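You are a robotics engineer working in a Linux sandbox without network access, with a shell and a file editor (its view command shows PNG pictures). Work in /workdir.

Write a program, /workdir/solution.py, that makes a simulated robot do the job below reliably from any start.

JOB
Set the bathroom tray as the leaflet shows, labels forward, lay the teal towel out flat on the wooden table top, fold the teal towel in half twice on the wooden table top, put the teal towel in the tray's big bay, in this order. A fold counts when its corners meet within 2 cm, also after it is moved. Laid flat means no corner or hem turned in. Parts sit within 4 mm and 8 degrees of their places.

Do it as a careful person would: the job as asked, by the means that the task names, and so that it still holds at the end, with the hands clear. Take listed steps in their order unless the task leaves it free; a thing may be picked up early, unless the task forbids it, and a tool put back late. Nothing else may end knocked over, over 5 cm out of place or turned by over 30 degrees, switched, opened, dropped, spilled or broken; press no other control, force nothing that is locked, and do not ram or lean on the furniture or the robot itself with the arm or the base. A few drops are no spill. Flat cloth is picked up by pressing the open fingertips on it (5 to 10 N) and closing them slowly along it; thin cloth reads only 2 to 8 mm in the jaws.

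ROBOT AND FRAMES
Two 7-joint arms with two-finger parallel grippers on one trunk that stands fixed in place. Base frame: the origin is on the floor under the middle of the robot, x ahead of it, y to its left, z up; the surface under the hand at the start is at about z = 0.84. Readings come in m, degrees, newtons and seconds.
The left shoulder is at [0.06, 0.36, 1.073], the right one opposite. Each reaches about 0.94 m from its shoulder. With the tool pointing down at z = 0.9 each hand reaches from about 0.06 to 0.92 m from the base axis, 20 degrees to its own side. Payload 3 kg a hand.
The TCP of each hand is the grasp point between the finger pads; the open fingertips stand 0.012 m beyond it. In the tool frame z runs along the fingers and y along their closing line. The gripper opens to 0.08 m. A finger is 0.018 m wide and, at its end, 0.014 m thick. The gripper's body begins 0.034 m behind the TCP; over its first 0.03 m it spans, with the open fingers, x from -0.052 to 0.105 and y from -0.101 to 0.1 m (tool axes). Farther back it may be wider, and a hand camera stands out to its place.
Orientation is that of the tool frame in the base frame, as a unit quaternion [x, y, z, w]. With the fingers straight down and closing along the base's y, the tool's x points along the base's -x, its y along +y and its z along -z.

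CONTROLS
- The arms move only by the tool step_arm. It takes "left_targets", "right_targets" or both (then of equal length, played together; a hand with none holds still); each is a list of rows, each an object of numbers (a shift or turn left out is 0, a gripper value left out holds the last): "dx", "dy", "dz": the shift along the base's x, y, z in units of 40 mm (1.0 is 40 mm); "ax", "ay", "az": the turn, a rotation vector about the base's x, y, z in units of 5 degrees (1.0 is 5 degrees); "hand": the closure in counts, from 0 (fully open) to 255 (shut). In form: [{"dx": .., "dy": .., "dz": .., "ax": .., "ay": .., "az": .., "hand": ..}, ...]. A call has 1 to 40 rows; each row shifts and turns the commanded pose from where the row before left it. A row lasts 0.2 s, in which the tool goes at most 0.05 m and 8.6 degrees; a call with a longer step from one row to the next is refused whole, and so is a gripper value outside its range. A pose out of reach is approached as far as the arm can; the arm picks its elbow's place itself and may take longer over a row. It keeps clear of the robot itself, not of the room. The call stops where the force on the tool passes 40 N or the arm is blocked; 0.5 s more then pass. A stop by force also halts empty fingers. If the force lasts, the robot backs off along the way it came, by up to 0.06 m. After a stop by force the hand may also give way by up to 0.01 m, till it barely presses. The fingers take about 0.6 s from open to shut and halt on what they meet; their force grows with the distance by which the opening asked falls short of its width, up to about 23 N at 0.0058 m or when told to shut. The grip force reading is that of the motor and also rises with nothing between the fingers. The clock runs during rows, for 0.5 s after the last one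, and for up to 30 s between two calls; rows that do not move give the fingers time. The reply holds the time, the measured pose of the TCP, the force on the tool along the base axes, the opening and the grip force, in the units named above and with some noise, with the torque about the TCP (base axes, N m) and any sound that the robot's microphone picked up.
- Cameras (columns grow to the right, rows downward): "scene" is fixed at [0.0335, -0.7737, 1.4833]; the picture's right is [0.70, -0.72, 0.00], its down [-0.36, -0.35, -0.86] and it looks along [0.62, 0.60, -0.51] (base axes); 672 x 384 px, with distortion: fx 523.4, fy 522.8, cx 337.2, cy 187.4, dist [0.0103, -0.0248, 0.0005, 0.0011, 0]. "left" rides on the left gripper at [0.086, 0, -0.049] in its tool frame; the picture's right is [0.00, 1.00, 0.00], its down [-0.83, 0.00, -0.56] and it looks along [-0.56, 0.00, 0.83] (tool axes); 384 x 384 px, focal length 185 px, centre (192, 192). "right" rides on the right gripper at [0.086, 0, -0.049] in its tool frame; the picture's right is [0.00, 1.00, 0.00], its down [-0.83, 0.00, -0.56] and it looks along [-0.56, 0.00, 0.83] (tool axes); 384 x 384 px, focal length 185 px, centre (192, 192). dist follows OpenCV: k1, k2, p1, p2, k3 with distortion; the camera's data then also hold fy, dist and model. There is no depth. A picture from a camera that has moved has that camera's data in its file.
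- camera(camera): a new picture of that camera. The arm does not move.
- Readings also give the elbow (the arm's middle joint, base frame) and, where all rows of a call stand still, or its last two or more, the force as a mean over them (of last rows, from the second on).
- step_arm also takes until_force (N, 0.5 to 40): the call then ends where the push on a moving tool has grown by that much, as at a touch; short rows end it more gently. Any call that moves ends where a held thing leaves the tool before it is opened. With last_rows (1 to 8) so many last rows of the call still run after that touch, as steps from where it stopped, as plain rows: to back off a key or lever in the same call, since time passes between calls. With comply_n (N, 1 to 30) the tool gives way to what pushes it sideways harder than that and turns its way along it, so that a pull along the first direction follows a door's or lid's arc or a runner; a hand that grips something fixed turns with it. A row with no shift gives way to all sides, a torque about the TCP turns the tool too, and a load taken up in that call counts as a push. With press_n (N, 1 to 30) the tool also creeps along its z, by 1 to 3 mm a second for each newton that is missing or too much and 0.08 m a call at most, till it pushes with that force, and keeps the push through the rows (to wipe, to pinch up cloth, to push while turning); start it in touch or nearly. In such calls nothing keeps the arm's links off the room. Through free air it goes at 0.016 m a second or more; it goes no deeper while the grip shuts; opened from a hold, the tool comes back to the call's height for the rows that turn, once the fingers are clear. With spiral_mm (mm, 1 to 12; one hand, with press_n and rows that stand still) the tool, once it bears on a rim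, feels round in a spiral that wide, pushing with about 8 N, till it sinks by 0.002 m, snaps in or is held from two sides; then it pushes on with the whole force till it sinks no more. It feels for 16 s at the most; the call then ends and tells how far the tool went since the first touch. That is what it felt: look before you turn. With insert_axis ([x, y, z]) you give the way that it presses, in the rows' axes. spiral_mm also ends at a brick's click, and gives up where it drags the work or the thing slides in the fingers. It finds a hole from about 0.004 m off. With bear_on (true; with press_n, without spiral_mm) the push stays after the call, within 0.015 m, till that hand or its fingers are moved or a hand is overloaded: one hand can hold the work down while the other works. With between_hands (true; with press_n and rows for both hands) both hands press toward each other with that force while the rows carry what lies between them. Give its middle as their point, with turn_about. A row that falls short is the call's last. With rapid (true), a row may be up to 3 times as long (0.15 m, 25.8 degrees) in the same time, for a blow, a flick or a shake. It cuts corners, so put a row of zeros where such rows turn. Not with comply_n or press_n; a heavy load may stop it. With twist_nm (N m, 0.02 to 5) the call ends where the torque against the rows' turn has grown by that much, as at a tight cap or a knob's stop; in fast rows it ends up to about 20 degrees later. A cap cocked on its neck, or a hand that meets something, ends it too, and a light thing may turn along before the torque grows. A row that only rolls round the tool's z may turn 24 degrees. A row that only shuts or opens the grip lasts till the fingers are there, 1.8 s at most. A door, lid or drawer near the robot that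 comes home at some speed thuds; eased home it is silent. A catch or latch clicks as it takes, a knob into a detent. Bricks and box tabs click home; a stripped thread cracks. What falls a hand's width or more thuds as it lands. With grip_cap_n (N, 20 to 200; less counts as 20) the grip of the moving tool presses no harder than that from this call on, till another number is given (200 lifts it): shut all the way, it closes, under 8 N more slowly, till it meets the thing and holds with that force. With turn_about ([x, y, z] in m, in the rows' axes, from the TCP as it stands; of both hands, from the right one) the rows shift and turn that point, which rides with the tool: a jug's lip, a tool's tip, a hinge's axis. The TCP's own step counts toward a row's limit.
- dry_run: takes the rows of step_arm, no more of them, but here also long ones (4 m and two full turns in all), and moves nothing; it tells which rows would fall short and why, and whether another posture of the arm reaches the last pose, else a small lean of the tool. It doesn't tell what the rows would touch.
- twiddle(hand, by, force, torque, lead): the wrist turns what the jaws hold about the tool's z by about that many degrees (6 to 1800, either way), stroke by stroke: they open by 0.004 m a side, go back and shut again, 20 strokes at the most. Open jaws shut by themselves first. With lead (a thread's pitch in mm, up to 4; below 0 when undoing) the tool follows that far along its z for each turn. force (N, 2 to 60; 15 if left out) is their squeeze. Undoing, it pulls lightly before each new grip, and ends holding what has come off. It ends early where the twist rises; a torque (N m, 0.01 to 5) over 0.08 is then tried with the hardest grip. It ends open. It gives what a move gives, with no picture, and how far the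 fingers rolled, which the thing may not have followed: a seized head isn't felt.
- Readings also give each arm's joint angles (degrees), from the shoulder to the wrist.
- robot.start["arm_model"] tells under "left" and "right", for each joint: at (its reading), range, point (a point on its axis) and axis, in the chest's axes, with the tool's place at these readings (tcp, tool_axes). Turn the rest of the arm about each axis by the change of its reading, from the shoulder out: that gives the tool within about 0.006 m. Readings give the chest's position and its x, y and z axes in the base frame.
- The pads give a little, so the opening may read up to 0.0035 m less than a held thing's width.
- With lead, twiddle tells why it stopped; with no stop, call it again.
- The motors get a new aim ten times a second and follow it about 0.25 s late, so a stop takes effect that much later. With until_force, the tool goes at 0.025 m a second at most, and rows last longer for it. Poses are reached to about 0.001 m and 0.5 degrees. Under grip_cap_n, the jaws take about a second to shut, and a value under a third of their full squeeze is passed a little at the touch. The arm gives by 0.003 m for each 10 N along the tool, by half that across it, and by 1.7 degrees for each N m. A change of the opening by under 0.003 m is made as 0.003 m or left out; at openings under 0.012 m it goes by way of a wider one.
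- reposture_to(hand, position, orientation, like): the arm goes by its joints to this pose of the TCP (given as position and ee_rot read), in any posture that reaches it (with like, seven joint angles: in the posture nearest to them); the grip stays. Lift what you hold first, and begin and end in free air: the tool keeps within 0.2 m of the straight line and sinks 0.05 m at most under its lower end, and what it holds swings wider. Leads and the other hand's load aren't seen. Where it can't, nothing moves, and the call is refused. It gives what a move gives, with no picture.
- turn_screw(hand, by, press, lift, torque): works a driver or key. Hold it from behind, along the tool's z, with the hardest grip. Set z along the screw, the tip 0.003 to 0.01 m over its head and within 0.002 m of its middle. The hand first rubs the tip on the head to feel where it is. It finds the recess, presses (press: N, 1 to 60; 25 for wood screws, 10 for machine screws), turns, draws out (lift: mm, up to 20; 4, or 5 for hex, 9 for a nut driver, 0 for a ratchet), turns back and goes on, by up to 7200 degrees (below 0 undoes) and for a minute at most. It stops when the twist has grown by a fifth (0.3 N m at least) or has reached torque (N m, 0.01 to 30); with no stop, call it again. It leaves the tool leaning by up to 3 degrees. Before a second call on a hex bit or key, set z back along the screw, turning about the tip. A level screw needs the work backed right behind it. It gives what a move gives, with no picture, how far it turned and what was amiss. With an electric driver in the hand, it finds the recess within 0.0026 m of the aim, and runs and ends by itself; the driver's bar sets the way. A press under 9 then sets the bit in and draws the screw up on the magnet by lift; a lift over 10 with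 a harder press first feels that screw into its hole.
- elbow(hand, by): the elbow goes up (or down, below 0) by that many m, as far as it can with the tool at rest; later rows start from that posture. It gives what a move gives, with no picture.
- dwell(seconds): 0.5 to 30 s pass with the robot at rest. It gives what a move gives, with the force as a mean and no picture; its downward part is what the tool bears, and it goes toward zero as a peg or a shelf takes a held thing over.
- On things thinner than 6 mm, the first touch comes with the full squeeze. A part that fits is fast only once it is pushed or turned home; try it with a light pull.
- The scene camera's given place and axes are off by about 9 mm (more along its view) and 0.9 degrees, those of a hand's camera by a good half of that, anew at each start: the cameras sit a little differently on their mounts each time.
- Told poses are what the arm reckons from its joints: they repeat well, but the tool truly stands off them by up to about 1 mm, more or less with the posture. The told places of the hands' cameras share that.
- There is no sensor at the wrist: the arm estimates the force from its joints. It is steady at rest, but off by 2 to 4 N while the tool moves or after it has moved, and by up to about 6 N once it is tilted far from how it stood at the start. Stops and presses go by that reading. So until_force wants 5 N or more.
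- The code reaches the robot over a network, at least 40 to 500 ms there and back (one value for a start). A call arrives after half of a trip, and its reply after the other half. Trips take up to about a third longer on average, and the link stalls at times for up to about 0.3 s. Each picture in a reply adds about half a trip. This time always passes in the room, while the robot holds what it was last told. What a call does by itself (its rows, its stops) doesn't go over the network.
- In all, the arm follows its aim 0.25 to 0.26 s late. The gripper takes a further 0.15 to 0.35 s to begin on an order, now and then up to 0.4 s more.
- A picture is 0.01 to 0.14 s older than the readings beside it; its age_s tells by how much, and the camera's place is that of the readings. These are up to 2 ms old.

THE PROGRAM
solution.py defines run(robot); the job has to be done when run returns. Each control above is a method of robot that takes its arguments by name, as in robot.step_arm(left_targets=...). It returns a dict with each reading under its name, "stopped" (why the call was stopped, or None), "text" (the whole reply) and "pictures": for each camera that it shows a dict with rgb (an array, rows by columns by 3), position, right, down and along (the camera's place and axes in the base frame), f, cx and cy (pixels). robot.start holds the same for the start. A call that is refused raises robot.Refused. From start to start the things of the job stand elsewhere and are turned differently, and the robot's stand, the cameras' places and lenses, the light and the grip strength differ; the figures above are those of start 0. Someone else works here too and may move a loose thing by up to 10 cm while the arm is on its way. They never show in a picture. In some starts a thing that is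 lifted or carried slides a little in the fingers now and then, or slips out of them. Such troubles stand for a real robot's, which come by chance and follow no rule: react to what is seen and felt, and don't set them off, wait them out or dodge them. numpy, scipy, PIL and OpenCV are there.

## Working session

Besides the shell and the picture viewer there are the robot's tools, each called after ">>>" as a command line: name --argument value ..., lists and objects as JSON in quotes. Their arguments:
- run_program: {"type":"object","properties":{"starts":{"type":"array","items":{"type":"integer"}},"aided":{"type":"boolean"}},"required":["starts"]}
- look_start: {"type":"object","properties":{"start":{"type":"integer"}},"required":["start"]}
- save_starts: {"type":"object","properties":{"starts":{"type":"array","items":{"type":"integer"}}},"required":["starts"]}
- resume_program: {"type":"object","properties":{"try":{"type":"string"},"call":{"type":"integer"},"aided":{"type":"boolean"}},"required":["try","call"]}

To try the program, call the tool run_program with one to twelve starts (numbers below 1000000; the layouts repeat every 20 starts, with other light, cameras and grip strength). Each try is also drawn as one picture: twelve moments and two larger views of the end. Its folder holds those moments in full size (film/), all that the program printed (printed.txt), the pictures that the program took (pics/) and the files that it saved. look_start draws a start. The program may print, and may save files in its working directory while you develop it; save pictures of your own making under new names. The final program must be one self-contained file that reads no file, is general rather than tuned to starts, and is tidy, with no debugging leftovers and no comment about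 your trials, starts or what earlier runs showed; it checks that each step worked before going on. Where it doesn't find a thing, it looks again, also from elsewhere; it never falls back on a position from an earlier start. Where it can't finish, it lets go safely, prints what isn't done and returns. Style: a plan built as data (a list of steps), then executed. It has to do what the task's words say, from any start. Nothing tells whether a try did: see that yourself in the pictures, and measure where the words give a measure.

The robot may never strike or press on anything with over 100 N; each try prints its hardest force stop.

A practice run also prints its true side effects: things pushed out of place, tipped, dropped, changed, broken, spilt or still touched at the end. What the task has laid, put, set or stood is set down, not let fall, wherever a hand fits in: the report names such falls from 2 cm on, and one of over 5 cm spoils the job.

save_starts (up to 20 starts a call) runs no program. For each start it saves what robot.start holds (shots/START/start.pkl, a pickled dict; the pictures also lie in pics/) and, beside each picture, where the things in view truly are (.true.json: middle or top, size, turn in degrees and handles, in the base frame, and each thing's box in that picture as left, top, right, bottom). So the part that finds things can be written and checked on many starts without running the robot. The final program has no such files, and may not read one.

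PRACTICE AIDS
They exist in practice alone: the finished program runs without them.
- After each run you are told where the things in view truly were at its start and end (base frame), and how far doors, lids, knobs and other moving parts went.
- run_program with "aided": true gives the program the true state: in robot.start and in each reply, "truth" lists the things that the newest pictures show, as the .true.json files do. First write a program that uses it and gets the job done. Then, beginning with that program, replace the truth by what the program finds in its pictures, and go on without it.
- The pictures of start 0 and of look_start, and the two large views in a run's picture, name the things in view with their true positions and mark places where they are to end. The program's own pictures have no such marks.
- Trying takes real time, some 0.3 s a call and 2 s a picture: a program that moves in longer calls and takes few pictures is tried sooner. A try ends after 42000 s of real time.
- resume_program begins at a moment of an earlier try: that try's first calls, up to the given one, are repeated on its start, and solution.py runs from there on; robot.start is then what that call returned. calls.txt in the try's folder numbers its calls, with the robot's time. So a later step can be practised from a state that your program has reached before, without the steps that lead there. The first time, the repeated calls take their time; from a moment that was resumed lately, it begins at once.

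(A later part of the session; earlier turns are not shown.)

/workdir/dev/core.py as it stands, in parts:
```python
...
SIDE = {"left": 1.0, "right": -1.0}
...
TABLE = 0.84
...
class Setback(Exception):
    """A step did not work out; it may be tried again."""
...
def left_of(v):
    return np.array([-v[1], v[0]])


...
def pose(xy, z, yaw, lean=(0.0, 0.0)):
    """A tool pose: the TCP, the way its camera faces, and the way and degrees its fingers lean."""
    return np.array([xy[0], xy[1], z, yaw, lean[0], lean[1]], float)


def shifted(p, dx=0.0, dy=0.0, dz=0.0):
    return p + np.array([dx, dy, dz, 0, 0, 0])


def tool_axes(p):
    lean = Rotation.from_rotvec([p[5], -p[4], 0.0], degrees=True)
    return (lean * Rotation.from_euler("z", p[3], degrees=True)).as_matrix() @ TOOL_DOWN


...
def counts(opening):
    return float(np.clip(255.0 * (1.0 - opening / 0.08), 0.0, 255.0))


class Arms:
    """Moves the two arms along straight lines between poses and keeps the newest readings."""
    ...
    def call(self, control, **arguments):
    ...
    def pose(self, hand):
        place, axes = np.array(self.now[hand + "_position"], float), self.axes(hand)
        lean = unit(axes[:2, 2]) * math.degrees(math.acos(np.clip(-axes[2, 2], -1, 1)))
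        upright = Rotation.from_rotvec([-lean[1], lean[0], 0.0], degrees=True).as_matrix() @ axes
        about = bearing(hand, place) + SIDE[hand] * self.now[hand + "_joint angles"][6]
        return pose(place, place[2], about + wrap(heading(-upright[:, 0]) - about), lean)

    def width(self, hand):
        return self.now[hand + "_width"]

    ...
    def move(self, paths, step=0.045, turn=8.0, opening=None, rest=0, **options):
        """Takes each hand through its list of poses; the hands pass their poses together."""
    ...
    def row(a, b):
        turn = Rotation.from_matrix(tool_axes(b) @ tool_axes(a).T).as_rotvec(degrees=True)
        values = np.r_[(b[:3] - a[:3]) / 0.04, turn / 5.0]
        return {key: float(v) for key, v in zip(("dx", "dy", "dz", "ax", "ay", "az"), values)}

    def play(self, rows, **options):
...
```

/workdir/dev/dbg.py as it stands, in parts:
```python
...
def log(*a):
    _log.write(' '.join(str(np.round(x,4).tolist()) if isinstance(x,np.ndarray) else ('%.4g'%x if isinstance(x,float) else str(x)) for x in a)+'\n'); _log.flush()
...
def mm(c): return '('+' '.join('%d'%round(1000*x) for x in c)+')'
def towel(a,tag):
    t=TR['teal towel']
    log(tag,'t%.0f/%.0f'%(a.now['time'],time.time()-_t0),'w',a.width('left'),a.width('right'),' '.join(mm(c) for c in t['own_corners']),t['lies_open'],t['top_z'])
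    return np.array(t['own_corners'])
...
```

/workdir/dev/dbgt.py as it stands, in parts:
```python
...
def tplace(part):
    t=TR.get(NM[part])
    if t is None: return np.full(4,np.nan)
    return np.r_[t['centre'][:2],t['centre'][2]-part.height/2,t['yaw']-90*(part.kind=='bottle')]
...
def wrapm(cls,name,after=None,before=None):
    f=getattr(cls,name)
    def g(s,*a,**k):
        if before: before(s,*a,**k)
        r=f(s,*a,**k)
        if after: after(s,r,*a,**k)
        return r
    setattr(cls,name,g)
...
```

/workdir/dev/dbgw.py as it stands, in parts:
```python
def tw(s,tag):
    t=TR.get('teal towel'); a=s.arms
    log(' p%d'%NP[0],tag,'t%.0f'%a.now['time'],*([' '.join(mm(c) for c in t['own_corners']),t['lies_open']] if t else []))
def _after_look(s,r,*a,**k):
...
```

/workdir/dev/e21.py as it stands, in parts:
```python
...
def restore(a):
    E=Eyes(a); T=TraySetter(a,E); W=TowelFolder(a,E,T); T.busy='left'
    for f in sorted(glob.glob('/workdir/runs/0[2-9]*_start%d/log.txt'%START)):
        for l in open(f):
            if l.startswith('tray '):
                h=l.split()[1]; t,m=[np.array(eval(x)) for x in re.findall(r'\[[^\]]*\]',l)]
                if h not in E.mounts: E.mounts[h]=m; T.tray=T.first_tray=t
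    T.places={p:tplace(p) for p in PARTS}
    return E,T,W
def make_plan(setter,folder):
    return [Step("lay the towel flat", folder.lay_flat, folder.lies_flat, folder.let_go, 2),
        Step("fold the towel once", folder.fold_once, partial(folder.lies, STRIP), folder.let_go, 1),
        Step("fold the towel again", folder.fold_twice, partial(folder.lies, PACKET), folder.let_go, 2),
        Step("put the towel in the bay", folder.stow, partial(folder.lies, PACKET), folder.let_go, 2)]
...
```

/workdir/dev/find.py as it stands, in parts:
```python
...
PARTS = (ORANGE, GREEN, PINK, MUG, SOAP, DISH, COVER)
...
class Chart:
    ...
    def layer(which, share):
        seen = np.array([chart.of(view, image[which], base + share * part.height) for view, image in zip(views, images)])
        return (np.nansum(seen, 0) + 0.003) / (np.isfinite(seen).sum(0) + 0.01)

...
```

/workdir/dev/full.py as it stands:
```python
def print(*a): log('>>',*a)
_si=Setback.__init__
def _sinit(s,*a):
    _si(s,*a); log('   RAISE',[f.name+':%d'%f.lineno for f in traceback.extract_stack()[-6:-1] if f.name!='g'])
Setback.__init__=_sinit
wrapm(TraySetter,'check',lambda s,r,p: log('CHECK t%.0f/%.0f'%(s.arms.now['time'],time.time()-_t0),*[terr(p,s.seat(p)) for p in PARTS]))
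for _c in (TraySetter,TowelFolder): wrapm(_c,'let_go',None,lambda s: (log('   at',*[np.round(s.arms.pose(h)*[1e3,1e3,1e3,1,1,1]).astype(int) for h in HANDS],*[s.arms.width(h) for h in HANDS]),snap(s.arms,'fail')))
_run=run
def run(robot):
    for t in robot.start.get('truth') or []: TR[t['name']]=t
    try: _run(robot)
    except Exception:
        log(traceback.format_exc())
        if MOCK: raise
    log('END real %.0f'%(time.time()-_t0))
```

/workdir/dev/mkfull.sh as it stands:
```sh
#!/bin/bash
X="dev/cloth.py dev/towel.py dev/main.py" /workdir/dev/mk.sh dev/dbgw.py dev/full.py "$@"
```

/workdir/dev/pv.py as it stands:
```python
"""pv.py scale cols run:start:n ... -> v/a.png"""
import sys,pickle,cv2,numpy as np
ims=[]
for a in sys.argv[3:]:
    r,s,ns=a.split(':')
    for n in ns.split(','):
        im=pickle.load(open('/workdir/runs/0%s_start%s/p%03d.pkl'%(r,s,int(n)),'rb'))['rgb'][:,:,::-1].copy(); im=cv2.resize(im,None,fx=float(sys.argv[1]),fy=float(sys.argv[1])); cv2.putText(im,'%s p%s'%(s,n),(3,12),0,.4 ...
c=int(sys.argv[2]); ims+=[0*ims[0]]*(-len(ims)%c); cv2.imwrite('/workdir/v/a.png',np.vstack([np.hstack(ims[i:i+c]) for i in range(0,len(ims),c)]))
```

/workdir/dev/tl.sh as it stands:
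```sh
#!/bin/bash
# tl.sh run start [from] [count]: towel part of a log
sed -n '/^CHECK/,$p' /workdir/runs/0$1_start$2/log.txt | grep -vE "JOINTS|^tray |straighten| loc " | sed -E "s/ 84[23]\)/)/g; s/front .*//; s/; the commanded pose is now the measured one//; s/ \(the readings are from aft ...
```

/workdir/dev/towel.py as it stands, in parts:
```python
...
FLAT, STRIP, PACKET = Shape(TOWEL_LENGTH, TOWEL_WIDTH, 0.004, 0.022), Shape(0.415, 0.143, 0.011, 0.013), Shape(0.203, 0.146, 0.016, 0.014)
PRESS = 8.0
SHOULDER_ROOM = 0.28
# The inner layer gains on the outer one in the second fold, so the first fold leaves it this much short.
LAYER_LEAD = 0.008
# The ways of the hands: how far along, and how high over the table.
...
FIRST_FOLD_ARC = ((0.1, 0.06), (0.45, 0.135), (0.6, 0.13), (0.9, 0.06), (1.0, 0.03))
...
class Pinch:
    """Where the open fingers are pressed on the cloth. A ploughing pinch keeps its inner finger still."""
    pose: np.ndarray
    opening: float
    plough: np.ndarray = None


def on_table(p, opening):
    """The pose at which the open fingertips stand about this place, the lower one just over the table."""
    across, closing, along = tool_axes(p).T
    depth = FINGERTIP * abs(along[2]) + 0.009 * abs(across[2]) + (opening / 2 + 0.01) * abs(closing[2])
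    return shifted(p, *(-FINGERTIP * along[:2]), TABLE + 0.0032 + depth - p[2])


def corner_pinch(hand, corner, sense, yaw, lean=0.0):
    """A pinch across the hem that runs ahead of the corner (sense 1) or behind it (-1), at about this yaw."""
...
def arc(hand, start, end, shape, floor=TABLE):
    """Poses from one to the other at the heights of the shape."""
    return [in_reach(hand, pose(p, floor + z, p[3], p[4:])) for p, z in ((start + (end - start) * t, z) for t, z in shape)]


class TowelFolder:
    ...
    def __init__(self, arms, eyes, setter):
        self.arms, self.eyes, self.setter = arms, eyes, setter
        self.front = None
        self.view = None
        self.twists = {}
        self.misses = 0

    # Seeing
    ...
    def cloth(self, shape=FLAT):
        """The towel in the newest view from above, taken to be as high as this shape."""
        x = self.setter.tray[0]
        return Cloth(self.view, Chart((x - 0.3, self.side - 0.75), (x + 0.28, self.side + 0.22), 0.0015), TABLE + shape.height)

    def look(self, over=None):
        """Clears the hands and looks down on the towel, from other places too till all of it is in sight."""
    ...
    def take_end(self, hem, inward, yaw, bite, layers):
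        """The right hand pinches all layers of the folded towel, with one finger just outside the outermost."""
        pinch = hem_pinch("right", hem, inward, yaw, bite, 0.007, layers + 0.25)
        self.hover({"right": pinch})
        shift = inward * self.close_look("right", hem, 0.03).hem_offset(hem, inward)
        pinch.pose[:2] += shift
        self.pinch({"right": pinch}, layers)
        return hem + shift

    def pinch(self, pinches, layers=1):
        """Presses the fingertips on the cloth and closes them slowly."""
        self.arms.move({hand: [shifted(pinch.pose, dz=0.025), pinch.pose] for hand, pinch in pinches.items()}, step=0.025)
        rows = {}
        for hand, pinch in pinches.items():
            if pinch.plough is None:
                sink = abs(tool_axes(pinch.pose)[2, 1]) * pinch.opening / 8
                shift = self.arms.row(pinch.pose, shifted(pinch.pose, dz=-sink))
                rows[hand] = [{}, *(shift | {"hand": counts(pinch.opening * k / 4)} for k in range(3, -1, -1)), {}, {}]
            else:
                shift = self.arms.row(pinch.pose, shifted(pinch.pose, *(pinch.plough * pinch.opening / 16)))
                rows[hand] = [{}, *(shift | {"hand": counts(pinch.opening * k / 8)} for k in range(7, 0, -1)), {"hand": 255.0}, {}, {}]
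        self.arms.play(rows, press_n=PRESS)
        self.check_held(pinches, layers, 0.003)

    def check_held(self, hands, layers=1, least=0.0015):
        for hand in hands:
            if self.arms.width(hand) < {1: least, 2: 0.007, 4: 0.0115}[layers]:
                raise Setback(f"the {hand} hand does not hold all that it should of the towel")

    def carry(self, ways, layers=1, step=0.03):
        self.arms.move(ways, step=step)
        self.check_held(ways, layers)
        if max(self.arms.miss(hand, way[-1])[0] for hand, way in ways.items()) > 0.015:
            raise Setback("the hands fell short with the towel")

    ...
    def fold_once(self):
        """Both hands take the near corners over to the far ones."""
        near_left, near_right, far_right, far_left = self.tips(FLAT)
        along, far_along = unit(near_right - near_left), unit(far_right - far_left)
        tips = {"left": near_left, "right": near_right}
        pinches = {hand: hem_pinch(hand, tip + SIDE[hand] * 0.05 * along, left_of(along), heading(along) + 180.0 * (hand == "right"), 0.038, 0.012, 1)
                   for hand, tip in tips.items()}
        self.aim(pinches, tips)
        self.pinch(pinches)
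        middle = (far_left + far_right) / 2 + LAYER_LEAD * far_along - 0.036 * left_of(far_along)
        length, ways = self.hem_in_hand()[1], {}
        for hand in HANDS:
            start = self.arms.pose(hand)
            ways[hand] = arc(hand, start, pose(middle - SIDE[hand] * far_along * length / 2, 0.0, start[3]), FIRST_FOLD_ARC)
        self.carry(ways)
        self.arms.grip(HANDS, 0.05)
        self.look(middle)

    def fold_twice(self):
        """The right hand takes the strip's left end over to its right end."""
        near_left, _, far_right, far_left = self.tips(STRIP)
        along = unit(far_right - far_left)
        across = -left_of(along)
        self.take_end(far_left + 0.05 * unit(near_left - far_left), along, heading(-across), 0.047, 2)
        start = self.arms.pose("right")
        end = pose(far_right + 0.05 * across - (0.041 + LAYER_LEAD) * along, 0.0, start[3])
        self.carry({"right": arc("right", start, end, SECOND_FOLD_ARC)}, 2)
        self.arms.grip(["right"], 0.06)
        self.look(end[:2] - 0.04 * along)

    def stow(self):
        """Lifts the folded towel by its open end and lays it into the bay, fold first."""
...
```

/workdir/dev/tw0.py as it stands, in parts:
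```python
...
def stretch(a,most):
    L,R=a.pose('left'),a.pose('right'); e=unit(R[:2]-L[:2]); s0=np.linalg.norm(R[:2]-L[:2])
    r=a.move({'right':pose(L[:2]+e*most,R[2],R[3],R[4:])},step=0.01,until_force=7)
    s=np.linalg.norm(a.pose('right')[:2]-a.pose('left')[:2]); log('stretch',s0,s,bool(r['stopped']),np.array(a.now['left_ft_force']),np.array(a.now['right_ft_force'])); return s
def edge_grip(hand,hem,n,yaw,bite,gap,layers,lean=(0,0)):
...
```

>>> run_program --starts '[100,35,408,116]' --aided true

```text
start 100: the program ran to its end; ended at 147 s after 69 calls; force stops 0; side effects: none; picture: runs/032_start100/film.png
truly, at the start (base frame, m): shampoo refill middle [0.64, 0.005, 0.894], turned -60.0 degrees; shower gel refill middle [0.64, 0.12, 0.894], turned -125.0 degrees; body lotion refill middle [0.64, 0.062, 0.894], turned -70.0 degrees; tooth mug middle [0.55, 0.11, 0.887], turned -90.0 degrees; china soap dish middle [0.555, 0.018, 0.856], turned -10.0 degrees; lemon soap middle [0.467, 0.095, 0.856], turned -102.0 degrees; mug cover middle [0.465, 0.01, 0.854], turned -90.0 degrees; teal towel middle [0.561, -0.287, 0.86], its own corners [[0.641, -0.198, 0.843], [0.567, -0.272, 0.843], [0.389, -0.252, 0.843], [0.569, -0.449, 0.843]], 35% lying open; wooden table top top [0.795, -0.3, 0.84], turned -90.0 degrees; tray's big bay top [0.555, 0.064, 0.846], turned -90.0 degrees; wooden bathroom tray middle [0.555, 0.11, 0.855], turned -90.0 degrees; stud press lever middle [0.906, 0.06, 1.162], turned to -0.0 degrees (shut 0.0, open 38.0); face towel middle [0.82, 0.38, 1.039], its own corners [[0.952, 0.313, 1.037], [0.951, 0.318, 1.042], [0.69, 0.32, 1.043], [0.691, 0.316, 1.037]], 52% lying open; laundry scale pan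 middle [0.82, 0.38, 1.035], slid to 0.0003 (shut 0.0, open 0.03); yellow t-shirt middle [0.518, 0.407, 0.89], its own corners (two of the hem, then the upper outer ends) [[0.51, 0.487, 0.858], [0.521, 0.415, 0.857], [0.42, 0.358, 0.857], [0.594, 0.462, 0.857]], the middle of its top edge [0.494, 0.319, 0.864], 20% lying open; small blue tub middle [0.509, 0.411, 0.894], turned -90.0 degrees
truly, at the end (base frame, m): shampoo refill middle [0.581, 0.209, 0.894], turned -89.0 degrees; shower gel refill middle [0.64, 0.12, 0.894], turned -125.0 degrees; body lotion refill middle [0.64, 0.062, 0.894], turned -70.0 degrees; tooth mug middle [0.55, 0.11, 0.887], turned -90.0 degrees; china soap dish middle [0.555, 0.018, 0.856], turned -10.0 degrees; lemon soap middle [0.467, 0.095, 0.856], turned -102.0 degrees; mug cover middle [0.465, 0.01, 0.854], turned -90.0 degrees; teal towel middle [0.559, -0.231, 0.852], its own corners [[0.653, -0.161, 0.849], [0.658, -0.16, 0.843], [0.657, -0.177, 0.86], [0.666, -0.175, 0.848]], 26% lying open; wooden table top top [0.795, -0.3, 0.84], turned -90.0 degrees; tray's big bay top [0.555, 0.064, 0.846], turned -90.0 degrees; small blue tub middle [0.509, 0.411, 0.894], turned -90.0 degrees; small cream tub middle [0.522, 0.601, 0.902], turned -90.0 degrees; bathroom tray leaflet middle [0.895, -0.425, 0.973], turned -90.0 degrees; stud press lever middle [0.906, 0.06, 1.162], turned to -0.0 degrees (shut 0.0, open 38.0); press stud middle [0.83, -0.03, 0.842], turned 90.0 degrees
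truly, parts that move: stud press lever turns from 0 (shut) to 38 (open) degrees: -0 at the start, -0 to -0 on the way, -0 at the end; laundry scale pan slides from 0 (shut) to 30 (open) mm: 0.3 at the start, 0.3 to 0.3 on the way, 0.3 at the end; stud press ram slides from 0 (shut) to 46 (open) mm: -0 at the start, -0 to -0 on the way, -0 at the end; spray bottle trigger turns from 0 (shut) to 20 (open) degrees: -0 at the start, -0 to -0 on the way, -0 at the end

start 35: the program ran to its end; ended at 173 s after 78 calls; force stops 0; side effects: none; picture: runs/032_start35/film.png
truly, at the start (base frame, m): shampoo refill middle [0.59, -0.045, 0.894], turned -60.0 degrees; shower gel refill middle [0.568, 0.093, 0.894], turned -89.0 degrees; body lotion refill middle [0.59, 0.012, 0.894], turned -70.0 degrees; tooth mug middle [0.5, 0.06, 0.887], turned -90.0 degrees; china soap dish middle [0.505, -0.032, 0.856], turned -10.0 degrees; lemon soap middle [0.417, 0.045, 0.856], turned -102.0 degrees; teal towel middle [0.511, -0.337, 0.86], its own corners [[0.591, -0.248, 0.843], [0.517, -0.322, 0.843], [0.339, -0.302, 0.843], [0.519, -0.499, 0.843]], 35% lying open; wooden table top top [0.745, -0.35, 0.84], turned -90.0 degrees; tray's big bay top [0.505, 0.014, 0.846], turned -90.0 degrees; small cream tub middle [0.472, 0.551, 0.902], turned -90.0 degrees; yellow t-shirt middle [0.468, 0.357, 0.89], its own corners (two of the hem, then the upper outer ends) [[0.46, 0.437, 0.858], [0.471, 0.366, 0.857], [0.37, 0.308, 0.857], [0.544, 0.412, 0.857]], the middle of its top edge [0.444, 0.27, 0.864], 20% lying open; small blue tub middle [0.459, 0.361, 0.894], turned -90.0 degrees; face towel middle [0.77, 0.33, 1.039], its own corners [[0.902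, 0.264, 1.037], [0.901, 0.269, 1.042], [0.64, 0.27, 1.043], [0.641, 0.266, 1.037]], 52% lying open; laundry scale pan middle [0.77, 0.33, 1.035], slid to 0.0003 (shut 0.0, open 0.03); film sleeve middle [0.65, -0.65, 0.84], its own corners [[0.71, -0.73, 0.84], [0.71, -0.57, 0.84], [0.59, -0.57, 0.84], [0.59, -0.73, 0.84]], 100% lying open; bathroom tray leaflet middle [0.845, -0.475, 0.973], turned -90.0 degrees
truly, at the end (base frame, m): shampoo refill middle [0.532, 0.159, 0.894], turned -89.0 degrees; shower gel refill middle [0.568, 0.093, 0.894], turned -89.0 degrees; body lotion refill middle [0.59, 0.012, 0.894], turned -70.0 degrees; tooth mug middle [0.5, 0.06, 0.887], turned -90.0 degrees; china soap dish middle [0.505, -0.032, 0.856], turned -10.0 degrees; lemon soap middle [0.417, 0.045, 0.856], turned -102.0 degrees; mug cover middle [0.415, -0.04, 0.854], turned -90.0 degrees; teal towel middle [0.584, -0.429, 0.851], its own corners [[0.663, -0.519, 0.843], [0.658, -0.53, 0.85], [0.649, -0.528, 0.854], [0.644, -0.527, 0.86]], 26% lying open; wooden table top top [0.745, -0.35, 0.84], turned -90.0 degrees; tray's big bay top [0.505, 0.014, 0.846], turned -90.0 degrees; small cream tub middle [0.472, 0.551, 0.902], turned -90.0 degrees; yellow t-shirt middle [0.468, 0.357, 0.89], its own corners (two of the hem, then the upper outer ends) [[0.46, 0.437, 0.858], [0.471, 0.366, 0.857], [0.37, 0.308, 0.857], [0.544, 0.412, 0.857]], the middle of its top edge [0.444, 0.27, 0.864], 20% lying open; small blue tub middle [0.459, 0.361, 0.894], turned -90.0 degrees; bathroom tray leaflet middle [0.845, -0.475, 0.973], turned -90.0 degrees; stud press lever middle [0.856, 0.01, 1.162], turned to -0.0 degrees (shut 0.0, open 38.0)
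truly, parts that move: laundry scale pan slides from 0 (shut) to 30 (open) mm: 0.3 at the start, 0.3 to 0.3 on the way, 0.3 at the end; stud press lever turns from 0 (shut) to 38 (open) degrees: -0 at the start, -0 to -0 on the way, -0 at the end; stud press ram slides from 0 (shut) to 46 (open) mm: -0 at the start, -0 to -0 on the way, -0 at the end; spray bottle trigger turns from 0 (shut) to 20 (open) degrees: -0 at the start, -0 to -0 on the way, -0 at the end

start 408: the program ran to its end; ended at 79 s after 42 calls; force stops 0; side effects: none; picture: runs/032_start408/film.png
truly, at the start (base frame, m): shampoo refill middle [0.54, -0.045, 0.894], turned -60.0 degrees; shower gel refill middle [0.514, 0.067, 0.894], turned 22.0 degrees; body lotion refill middle [0.54, 0.012, 0.894], turned -70.0 degrees; tooth mug middle [0.45, 0.06, 0.887], turned -90.0 degrees; china soap dish middle [0.455, -0.032, 0.856], turned -10.0 degrees; lemon soap middle [0.367, 0.045, 0.856], turned -102.0 degrees; mug cover middle [0.365, -0.04, 0.854], turned -90.0 degrees; teal towel middle [0.461, -0.337, 0.86], its own corners [[0.541, -0.248, 0.843], [0.467, -0.322, 0.843], [0.289, -0.302, 0.843], [0.469, -0.499, 0.843]], 35% lying open; wooden table top top [0.695, -0.35, 0.84], turned -90.0 degrees; tray's big bay top [0.455, 0.014, 0.846], turned -90.0 degrees; stud press lever middle [0.806, 0.01, 1.162], turned to -0.0 degrees (shut 0.0, open 38.0); stud press ram middle [0.855, 0.01, 0.986], slid to -0.0 (shut 0.0, open 0.046); press stud middle [0.73, 0.025, 0.842], turned 90.0 degrees; press stud middle [0.73, -0.01, 0.842], turned 90.0 degrees; press stud middle [0.73, -0.045, 0.842], turned 90.0 degrees; wooden bathroom tray middle [0.455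, 0.06, 0.855], turned -90.0 degrees
truly, at the end (base frame, m): shampoo refill middle [0.481, 0.159, 0.894], turned -90.0 degrees; shower gel refill middle [0.514, 0.067, 0.894], turned 22.0 degrees; body lotion refill middle [0.54, 0.012, 0.894], turned -70.0 degrees; tooth mug middle [0.45, 0.06, 0.887], turned -90.0 degrees; china soap dish middle [0.455, -0.032, 0.856], turned -10.0 degrees; lemon soap middle [0.367, 0.045, 0.856], turned -102.0 degrees; teal towel middle [0.386, -0.349, 0.852], its own corners [[0.546, -0.351, 0.844], [0.414, -0.583, 0.873], [0.467, -0.288, 0.848], [0.327, -0.177, 0.843]], 50% lying open; wooden table top top [0.695, -0.35, 0.84], turned -90.0 degrees; film sleeve middle [0.6, -0.65, 0.84], its own corners [[0.66, -0.73, 0.84], [0.66, -0.57, 0.84], [0.54, -0.57, 0.84], [0.54, -0.73, 0.84]], 100% lying open; bathroom tray leaflet middle [0.795, -0.475, 0.973], turned -90.0 degrees; press stud middle [0.73, -0.08, 0.842], turned 90.0 degrees; laundry card middle [0.58, -0.91, 0.84], turned -90.0 degrees; press stud middle [0.73, -0.045, 0.842], turned 90.0 degrees; sponge middle [0.88, -0.2, 0.856]; measuring beaker middle [0.93, -0.33, 0.885], turned -90.0 degrees; press stud middle [0.73, -0.01, 0.842], turned 90.0 degrees
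truly, parts that move: stud press lever turns from 0 (shut) to 38 (open) degrees: -0 at the start, -0 to -0 on the way, -0 at the end; stud press ram slides from 0 (shut) to 46 (open) mm: -0 at the start, -0 to -0 on the way, -0 at the end; laundry scale pan slides from 0 (shut) to 30 (open) mm: 0.3 at the start, 0.3 to 0.3 on the way, 0.3 at the end

start 116: the program ran to its end; ended at 130 s after 65 calls; force stops 0; side effects: none; picture: runs/032_start116/film.png
truly, at the start (base frame, m): shampoo refill middle [0.54, -0.145, 0.894], turned -60.0 degrees; shower gel refill middle [0.521, -0.028, 0.894], turned 88.0 degrees; body lotion refill middle [0.54, -0.088, 0.894], turned -70.0 degrees; tooth mug middle [0.45, -0.04, 0.887], turned -90.0 degrees; china soap dish middle [0.455, -0.132, 0.856], turned -10.0 degrees; lemon soap middle [0.367, -0.055, 0.856], turned -102.0 degrees; mug cover middle [0.365, -0.14, 0.854], turned -90.0 degrees; teal towel middle [0.461, -0.437, 0.86], its own corners [[0.541, -0.348, 0.843], [0.467, -0.422, 0.843], [0.289, -0.402, 0.843], [0.469, -0.599, 0.843]], 35% lying open; wooden table top top [0.695, -0.45, 0.84], turned -90.0 degrees; tray's big bay top [0.455, -0.086, 0.846], turned -90.0 degrees; small cream tub middle [0.422, 0.451, 0.902], turned -90.0 degrees; yellow t-shirt middle [0.418, 0.257, 0.89], its own corners (two of the hem, then the upper outer ends) [[0.41, 0.337, 0.858], [0.421, 0.265, 0.857], [0.32, 0.208, 0.857], [0.494, 0.312, 0.857]], the middle of its top edge [0.394, 0.17, 0.864], 20% lying open; small blue tub middle [0.409, 0.261, 0.894], turned -90.0 degrees; face towel middle [0.72, 0.23, 1.039], its own corners [[0.852, 0.164, 1.037], [0.851, 0.169, 1.042], [0.59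, 0.17, 1.043], [0.591, 0.166, 1.037]], 52% lying open; laundry scale pan middle [0.72, 0.23, 1.035], slid to 0.0003 (shut 0.0, open 0.03); laundry scale middle [0.716, 0.23, 0.915], turned -90.0 degrees
truly, at the end (base frame, m): shower gel refill middle [0.521, -0.028, 0.894], turned 88.0 degrees; body lotion refill middle [0.54, -0.088, 0.894], turned -70.0 degrees; tooth mug middle [0.45, -0.04, 0.887], turned -90.0 degrees; china soap dish middle [0.455, -0.132, 0.856], turned -10.0 degrees; lemon soap middle [0.367, -0.055, 0.856], turned -102.0 degrees; mug cover middle [0.365, -0.14, 0.854], turned -90.0 degrees; teal towel middle [0.522, -0.53, 0.851], its own corners [[0.59, -0.634, 0.849], [0.595, -0.626, 0.843], [0.59, -0.615, 0.866], [0.587, -0.636, 0.854]], 27% lying open; wooden table top top [0.695, -0.45, 0.84], turned -90.0 degrees; tray's big bay top [0.455, -0.086, 0.846], turned -90.0 degrees; small cream tub middle [0.422, 0.451, 0.902], turned -90.0 degrees; bathroom tray leaflet middle [0.795, -0.575, 0.973], turned -90.0 degrees; yellow t-shirt middle [0.418, 0.257, 0.89], its own corners (two of the hem, then the upper outer ends) [[0.41, 0.337, 0.858], [0.421, 0.265, 0.857], [0.32, 0.208, 0.857], [0.494, 0.312, 0.857]], the middle of its top edge [0.394, 0.17, 0.864], 20% lying open; small blue tub middle [0.409, 0.261, 0.894], turned -90.0 degrees
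truly, parts that move: laundry scale pan slides from 0 (shut) to 30 (open) mm: 0.3 at the start, 0.3 to 0.3 on the way, 0.3 at the end; stud press lever turns from 0 (shut) to 38 (open) degrees: -0 at the start, -0 to -0 on the way, -0 at the end; stud press ram slides from 0 (shut) to 46 (open) mm: -0 at the start, -0 to -0 on the way, -0 at the end; spray bottle trigger turns from 0 (shut) to 20 (open) degrees: -0 at the start, -0 to -0 on the way, -0 at the end
```

```bash
cd /workdir; cat > dev/ts.sh <<'E'
#!/bin/bash
# ts.sh run start: terse towel log
W=150 /workdir/dev/tl.sh $1 $2 1 300 | grep -vE "carry t|TRANSFER|took|inhand|landed|RAISE|  pinch \[|^CHECK$|>> done|^ +at " | sed -E 's/ +quad .* sides/ sides/; s/ True *$//; s/ pinch t[0-9]+//; s/p[0-9]+ corner (l|r)[a-z]+/\1/; s/flaw //; s/ +/ /g; s/>> setback: [^:]*:/!!/' | tr '\n' '|' | sed -E 's/\|([A-Z_]{3,})\|/\n\1/g'; echo
E
chmod +x dev/ts.sh; for s in 100 35 408 116; do echo == $s; dev/ts.sh 32 $s; done
```

```text
== 100
 p2 look t30 (641 -198) (567 -272) (389 -252) (569 -449) 0.35| sides (203 201 115 265) bow 55 area 391| l (0 3) 1.9 true(-1 4)| r (2 0) 0.5 true(0 0)| held 0.0048 0.0045
DRAG_OPEN r (-12 15) 0.5 true(0 2)| r (1 -3) 0.8 true(0 -1)| held 0.0048
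HANG_AND_LAY stretch True 0.3723| p7 look t84 (399 -484) (696 -481) (696 -71 844) (406 -72) 1| sides (413 295 414 289) bow 10 area 1215
FOLD_ONCE l (-1 -1) 0.7 true(-1 2)| r (1 -1) 0.7 true(1 1)| held 0.0067 0.0045| p10 look t107 (694 -486 856) (697 -482) (695 -68) (699 -78 855) 0.52| sides (423 143 414 149) bow 7 area 598
FOLD_TWICE p11 hem (650 -69) shift -0| held 0.0083| p12 look t124 (695 -488 851) (696 -483) (685 -481 863) (686 -493 851) 0.28| sides (195 151 213 142) bow 6 area 297
STOW p13 hem (640 -489) shift -5| held 0.0147| p14 look t147 (653 -161 849) (658 -160) (657 -177 860) (666 -175 848) 0.26| sides (144 194 155 197) bow 8 area 291
END
== 35
 p2 look t27 (591 -248) (517 -322) (339 -302) (519 -499) 0.35| sides (199 198 114 264) bow 56 area 381| l (0 0) 2.5 true(1 3)| r (2 -3) 0.5 true(1 -2)| held 0.0065 0.0039
DRAG_OPEN r (-14 9) 0.5 true(-1 1)| r (1 0) 0.9 true(0 0)| held 0.0044
HANG_AND_LAY stretch True 0.3561| p7 look t82 (351 -524) (648 -516 848) (636 -111) (398 -117) 0.91| sides (406 293 412 238) bow 51 area 1083| l (2 1) 0.6 true(2 0)| r (-4 -2) 0.4 true(0 0)| held 0.0044 0.0039
HANG_AND_LAY stretch True 0.3729| p10 look t111 (653 -534 852) (359 -532) (358 -121) (654 -125 851) 1| sides (409 294 412 294) bow 5 area 1204
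FOLD_ONCE l (1 1) 0.7 true(3 0)| r (-1 -1) 0.4 true(0 -1)| held 0.0057 0.0036| p13 look t136 (652 -535 851) (646 -541 863) (661 -138 853) (649 -123 846) 0.51| sides (421 137 410 147) bow 8 area 582
FOLD_TWICE p14 hem (610 -129) shift -7| held 0.0083| p15 look t158 (654 -531 847) (651 -539 852) (645 -537 857) (637 -533 862) 0.27| sides (191 151 205 146) bow 8 area 289
STOW p16 hem (608 -534) shift -4| held 0.012|!! the right hand does not hold all that it should of the towel
LET_GO p18 look t172 (663 -519) (658 -530 850) (649 -528 854) (644 -527 860) 0.26| sides (196 152 200 147) bow 5 area 289
END
== 408
 p2 look t25 (541 -248) (467 -322) (289 -302) (469 -499) 0.35| sides (201 200 116 266) bow 58 area 392| l (-1 1) 2.1 true(-2 3)| r (2 0) 0.5 true(1 -1)| held 0.0046 0.004
DRAG_OPEN r (-37 16) 1.2 true(6 36)| r (11 -6) 1.6 true(16 31)| held 0.0029|!! the right hand does not hold all that it should of the towel
LET_GO NOTE ['left hand : row 1 (row 1: the arm would meet the other arm; short by 0.033 m and 0.0 degrees)'] w 0.0498 0.0029
TRAIL p8 look t74 (546 -351 844) (414 -583 873) (467 -288 848) (327 -177) 0.5| sides (462 281 305 28) bow 56 area 595| l (3 5) 1.4 true(2 4)|!! the towel's corner is not where it should be
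END
== 116
 p2 look t26 (541 -348) (467 -422) (289 -402) (469 -599) 0.35| sides (199 197 116 266) bow 56 area 379| l (-2 3) 1.3 true(-1 4)| r (1 -2) 0.6 true(0 0)| held 0.0049 0.0042
DRAG_OPEN r (13 -4) 0.5 true(-1 0)| r (1 -1) 0.8 true(-1 -1)| held 0.0046
HANG_AND_LAY stretch True 0.366| p7 look t80 (299 -624) (592 -630) (602 -224) (314 -211) 0.99| sides (413 287 404 286) bow 13 area 1184
FOLD_ONCE l (-3 -3) 0.6 true(-1 0)| r (-3 -2) 0.5 true(0 1)| held 0.0046 0.0042| p10 look t100 (589 -641 856) (596 -631) (588 -217) (589 -230 856) 0.51| sides (412 141 419 144) bow 4 area 574
FOLD_TWICE p11 hem (540 -222) shift -2| held 0.0088| p12 look t116 (590 -644 850) (595 -635) (585 -635 866) (583 -648 854) 0.27| sides (194 151 211 143) bow 6 area 292
STOW p13 hem (529 -639) shift -7| held 0.0109|!! the right hand does not hold all that it should of the towel
LET_GO p15 look t129 (590 -634 849) (595 -626) (590 -615 866) (587 -636 854) 0.27| sides (197 142 214 141) bow 4 area 294
END
```

```bash
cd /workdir
tail -14 runs/032_start116/calls.txt | cut -c1-150; python3 dev/pv.py 1.0 4 32:408:5,6,8 32:35:7 32:100:12,13,14 32:116:13
```

```text
52 111.1 s step_arm
53 113.0 s step_arm
54 114.4 s step_arm
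55 115.9 s step_arm
56 116.0 s camera
57 118.5 s step_arm
58 118.6 s camera
59 120.0 s step_arm
60 123.2 s step_arm
61 123.3 s camera
62 126.4 s step_arm
63 127.9 s step_arm
64 129.3 s step_arm
65 129.4 s camera
```

View /workdir/v/a.png

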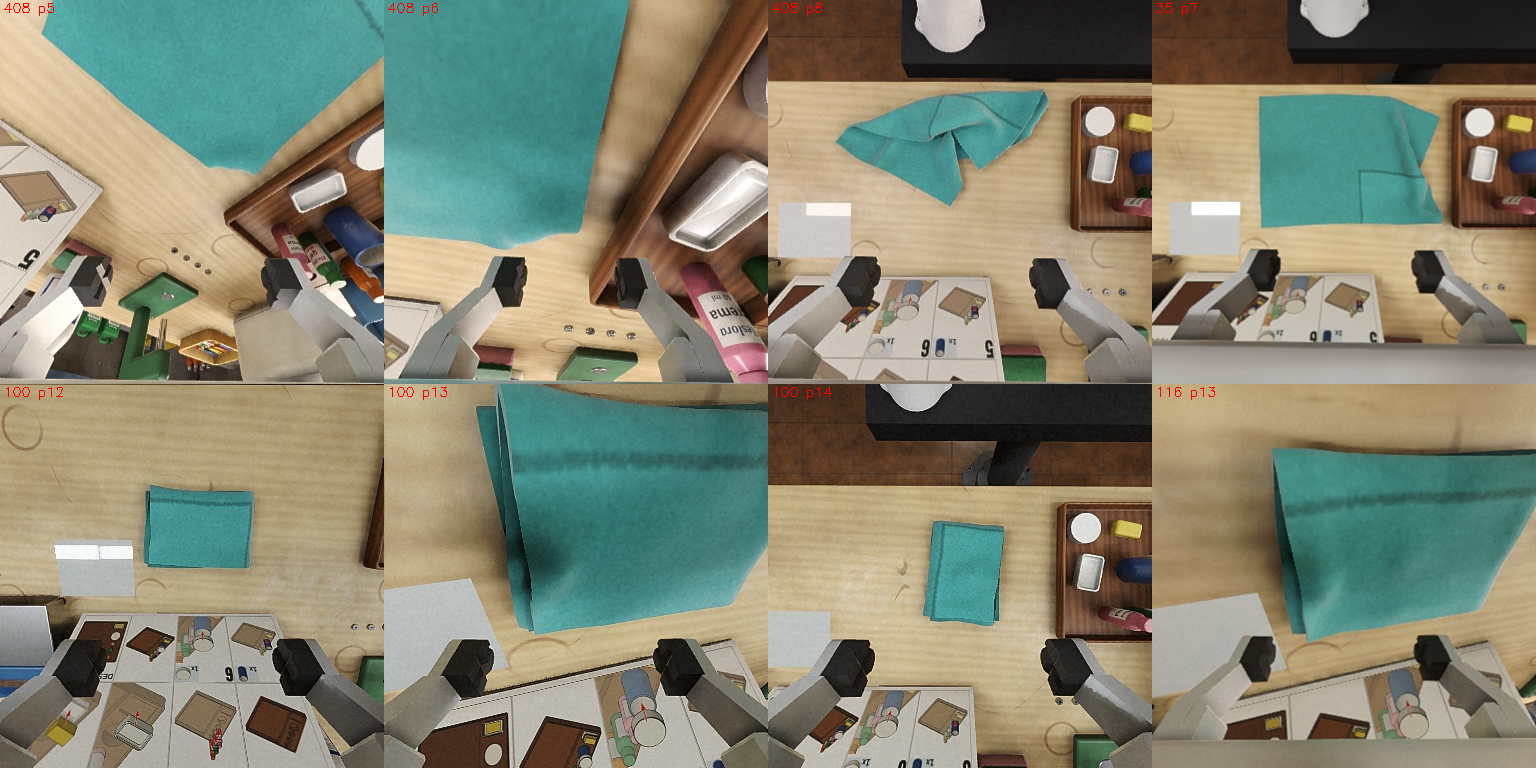

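```bash
cd /workdir; python3 - <<'E'
def sub(f,a,b):
    s=open(f).read(); assert s.count(a)==1,(f,a,s.count(a)); open(f,'w').write(s.replace(a,b))
def between(f,a,b,new):
    s=open(f).read(); i=s.index(a); j=s.index(b,i); open(f,'w').write(s[:i]+new+s[j:])
T='dev/towel.py'
between(T,'    def pinch(self, pinches','    def check_held','''    def pinch(self, pinches, layers=1):
        """Presses the fingertips on the cloth and closes them slowly."""
        self.arms.move({hand: [shifted(pinch.pose, dz=0.025), pinch.pose] for hand, pinch in pinches.items()}, step=0.025)
        self.arms.play({hand: [{}, *pinch.closing(), {}, {}] for hand, pinch in pinches.items()}, press_n=PRESS[layers])
        self.check_held(pinches, layers)

''')
between(T,'    def check_held','    def carry(','''    def check_held(self, hands, layers=1):
        for hand in hands:
            if self.arms.width(hand) < THINNEST[layers]:
                raise Setback(f"the {hand} hand does not hold all that it should of the towel")

''')
sub(T,'PRESS = 8.0\n','''# By the number of layers: the push on them in a pinch, and the least opening at which the fingers hold them all.
PRESS = {1: 8.0, 2: 10.0, 4: 18.0}
THINNEST = {1: 0.002, 2: 0.007, 4: 0.0115}
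''')
sub(T,'''    plough: np.ndarray = None
''','''    plough: np.ndarray = None

    def closing(self):
        """The rows that shut the fingers, with the lower one skimming the table till it has reached the cloth."""
        steps = 4 if self.plough is None else 8
        stroke, slope, rows = self.opening / steps, abs(tool_axes(self.pose)[2, 1]), []
        for k in range(1, steps + 1):
            shift = np.array([0.0, 0.0, -slope / 2]) if self.plough is None else self.plough / 2 - (0.0, 0.0, slope * (k <= SKIM))
            rows.append(Arms.row(self.pose, shifted(self.pose, *(shift * stroke))) | {"hand": counts(self.opening - k * stroke)})
        return rows
''')
sub(T,'SHOULDER_ROOM = 0.28\n','SHOULDER_ROOM = 0.28\nSKIM = 4\n')
sub(T,'layers + 0.25)','1.0 + (layers - 1) * self.SLOPE)')
sub(T,'        self.twists = {}\n','        self.twists = {}\n        self.SLOPE = 0.8\n')
sub(T,'far_right + 0.05 * across - (0.041','far_right + 0.04 * across - (0.041')
sub(T,'''            ways[hand] = arc(hand, start, pose(middle - SIDE[hand] * far_along * length / 2, 0.0, start[3]), FIRST_FOLD_ARC)''',
'''            end = middle - SIDE[hand] * (far_along * length / 2 + LAYER_LEAD / 2 * left_of(far_along))
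            ways[hand] = arc(hand, start, pose(end, 0.0, start[3]), FIRST_FOLD_ARC)''')
E
cat > dev/e22.py <<'E'
exec(open('/workdir/dev/e21.py').read().split('def make_plan')[0].replace('T.places={p:tplace(p) for p in PARTS}',''))
def corners(a,tag):
    a.call('camera',camera='right'); t=TR['teal towel']; C=np.array(t['own_corners']); log(tag,' '.join(mm(c) for c in C),'w',a.width('right'),'z %.1f'%(1e3*(a.pose('right')[2]-TABLE)),np.array(a.now['right_ft_force']))
@guarded
def run(a):
    E,T,W=restore(a); log('CHECK'); W.front=T.tray[0]-.185; globals().update(VAR.get('g',{})); W.__dict__.update(VAR.get('w',{})); THINNEST[4]=0
    _on=T.on_tray; T.on_tray=lambda p: _on(p)-((0.0,0.31,0.006,0.0) if p[3]==180.0 else 0.0)
    W.view=E.look('right')
    wrapm(TowelFolder,'pinch',lambda s,r,*k: corners(a,'pinched'))
    n=[0]
    def after(s,r,*k,**kw):
        n[0]+=1
        if n[0]<=2: corners(a,'carried'); E.look('right')
    wrapm(TowelFolder,'carry',after)
    W.stow(); log('END')
E
echo "VAR={}" > dev/var.py; dev/mkfull.sh dev/var.py dev/e22.py
```

```text
1955 solution.py
```

>>> resume_program --try "032_start116" --call 56 --aided true

```text
start 116: the program ran to its end; ended at 140 s after 17 calls; force stops 0; side effects: none; picture: runs/033_start116/film.png
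truly, at the start (base frame, m): shampoo refill middle [0.54, -0.145, 0.894], turned -60.0 degrees; shower gel refill middle [0.521, -0.028, 0.894], turned 88.0 degrees; body lotion refill middle [0.54, -0.088, 0.894], turned -70.0 degrees; tooth mug middle [0.45, -0.04, 0.887], turned -90.0 degrees; china soap dish middle [0.455, -0.132, 0.856], turned -10.0 degrees; lemon soap middle [0.367, -0.055, 0.856], turned -102.0 degrees; mug cover middle [0.365, -0.14, 0.854], turned -90.0 degrees; teal towel middle [0.461, -0.437, 0.86], its own corners [[0.541, -0.348, 0.843], [0.467, -0.422, 0.843], [0.289, -0.402, 0.843], [0.469, -0.599, 0.843]], 35% lying open; wooden table top top [0.695, -0.45, 0.84], turned -90.0 degrees; tray's big bay top [0.455, -0.086, 0.846], turned -90.0 degrees; small cream tub middle [0.422, 0.451, 0.902], turned -90.0 degrees; yellow t-shirt middle [0.418, 0.257, 0.89], its own corners (two of the hem, then the upper outer ends) [[0.41, 0.337, 0.858], [0.421, 0.265, 0.857], [0.32, 0.208, 0.857], [0.494, 0.312, 0.857]], the middle of its top edge [0.394, 0.17, 0.864], 20% lying open; small blue tub middle [0.409, 0.261, 0.894], turned -90.0 degrees; face towel middle [0.72, 0.23, 1.039], its own corners [[0.852, 0.164, 1.037], [0.851, 0.169, 1.042], [0.59, 0.17, 1.043], [0.591, 0.166, 1.037]], 52% lying open; laundry scale pan middle [0.72, 0.23, 1.035], slid to 0.0003 (shut 0.0, open 0.03); laundry scale middle [0.716, 0.23, 0.915], turned -90.0 degrees
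truly, at the end (base frame, m): shower gel refill middle [0.521, -0.028, 0.894], turned 88.0 degrees; body lotion refill middle [0.54, -0.088, 0.894], turned -70.0 degrees; tooth mug middle [0.45, -0.04, 0.887], turned -90.0 degrees; china soap dish middle [0.455, -0.132, 0.856], turned -10.0 degrees; lemon soap middle [0.367, -0.055, 0.856], turned -102.0 degrees; mug cover middle [0.365, -0.14, 0.854], turned -90.0 degrees; teal towel middle [0.462, -0.389, 0.855], its own corners [[0.566, -0.313, 0.843], [0.399, -0.313, 0.85], [0.565, -0.32, 0.857], [0.579, -0.322, 0.845]], 26% lying open; wooden table top top [0.695, -0.45, 0.84], turned -90.0 degrees; tray's big bay top [0.455, -0.086, 0.846], turned -90.0 degrees; small cream tub middle [0.422, 0.451, 0.902], turned -90.0 degrees; yellow t-shirt middle [0.418, 0.257, 0.89], its own corners (two of the hem, then the upper outer ends) [[0.41, 0.337, 0.858], [0.421, 0.265, 0.857], [0.32, 0.208, 0.857], [0.494, 0.312, 0.857]], the middle of its top edge [0.394, 0.17, 0.864], 20% lying open; small blue tub middle [0.409, 0.261, 0.894], turned -90.0 degrees; bathroom tray leaflet middle [0.795, -0.575, 0.973], turned -90.0 degrees; press stud middle [0.73, -0.18, 0.842], turned 90.0 degrees
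truly, parts that move: laundry scale pan slides from 0 (shut) to 30 (open) mm: 0.3 at the start, 0.3 to 0.3 on the way, 0.3 at the end; stud press lever turns from 0 (shut) to 38 (open) degrees: -0 at the start, -0 to -0 on the way, -0 at the end; stud press ram slides from 0 (shut) to 46 (open) mm: -0 at the start, -0 to -0 on the way, -0 at the end; spray bottle trigger turns from 0 (shut) to 20 (open) degrees: -0 at the start, -0 to -0 on the way, -0 at the end
```

```bash
cd /workdir; dev/ts.sh 33 116; python3 dev/pv.py 1.0 4 33:116:3,4,5; ls runs/033_start116 runs/033_start116/film | tr '\n' ' '
```

```text
STOW| p2 hem (529 -639) shift -8| held 0.0109|pinched (571 -616 869) (576 -619 861) (566 -546 904) (567 -614 874) w 0.0109 z 21.9 [1.0, -6.5, 17.6]|carried (573 -602 892) (585 -607 877) (573 -535 928) (569 -599 897) w 0.0101 z 48.1 [0.6, -0.5, 0.7]|carried (389 -327 1093) (403 -305 938) (326 -337 1131) (385 -331 1106) w 0.0098 z 259.4 [-0.3, 1.7, -0.6]| p5 look t140 (566 -313) (399 -313 850) (565 -320 857) (579 -322 845) 0.26| sides (146 194 141 204) bow 9 area 288
END
runs/033_start116: calls.txt film film.png log.txt p001.pkl p002.pkl p003.pkl p004.pkl p005.pkl pics printed.txt solution.py  runs/033_start116/film: 00_0s.png 01_11s.png 02_22s.png 03_37s.png 04_49s.png 05_60s.png 06_73s.png 07_87s.png 08_100s.png 09_113s.png 10_130s.png 11_140s.png 
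```

View /workdir/v/a.png

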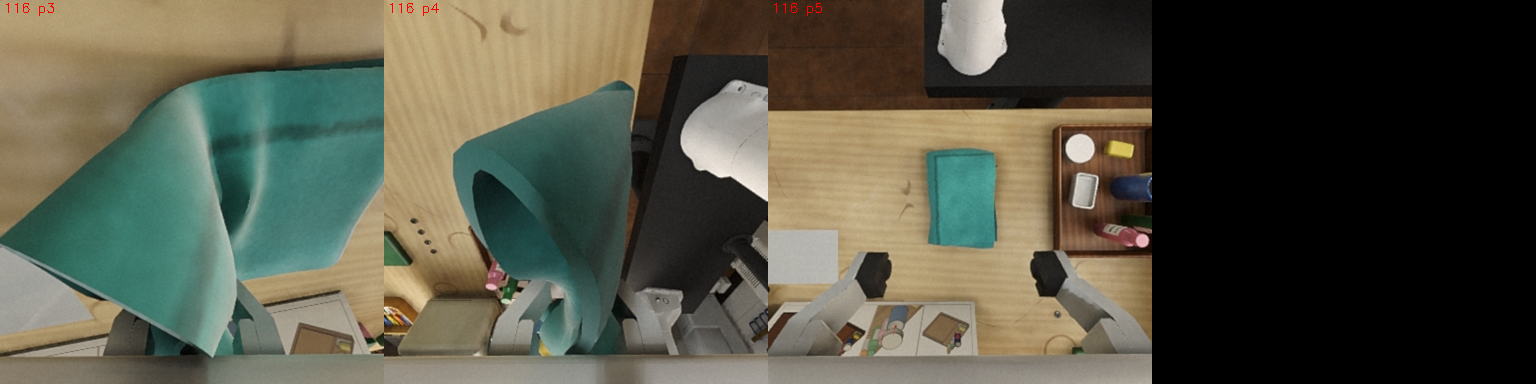

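```bash
cd /workdir; sed -i 's/hem, inward, yaw, bite, 0.007, /hem, inward, yaw, bite, self.GAP, /; s/        self.SLOPE = 0.8/        self.SLOPE, self.GAP = 0.8, 0.007/' dev/towel.py; sed -i 's/    W.stow(); log/    try: W.stow()\n    except StopIteration: pass\n    log/; s/        if n\[0\]<=2: corners(a,.carried.); E.look(.right.)/        if n[0]<=2: corners(a,"carried")\n        if a.width("right")<.0115: raise StopIteration/' dev/e22.py; echo "VAR={'g':{'SKIM':3},'w':{'SLOPE':1.08,'GAP':.004}}" > dev/var.py; dev/mkfull.sh dev/var.py dev/e22.py
```

```text
1958 solution.py
```

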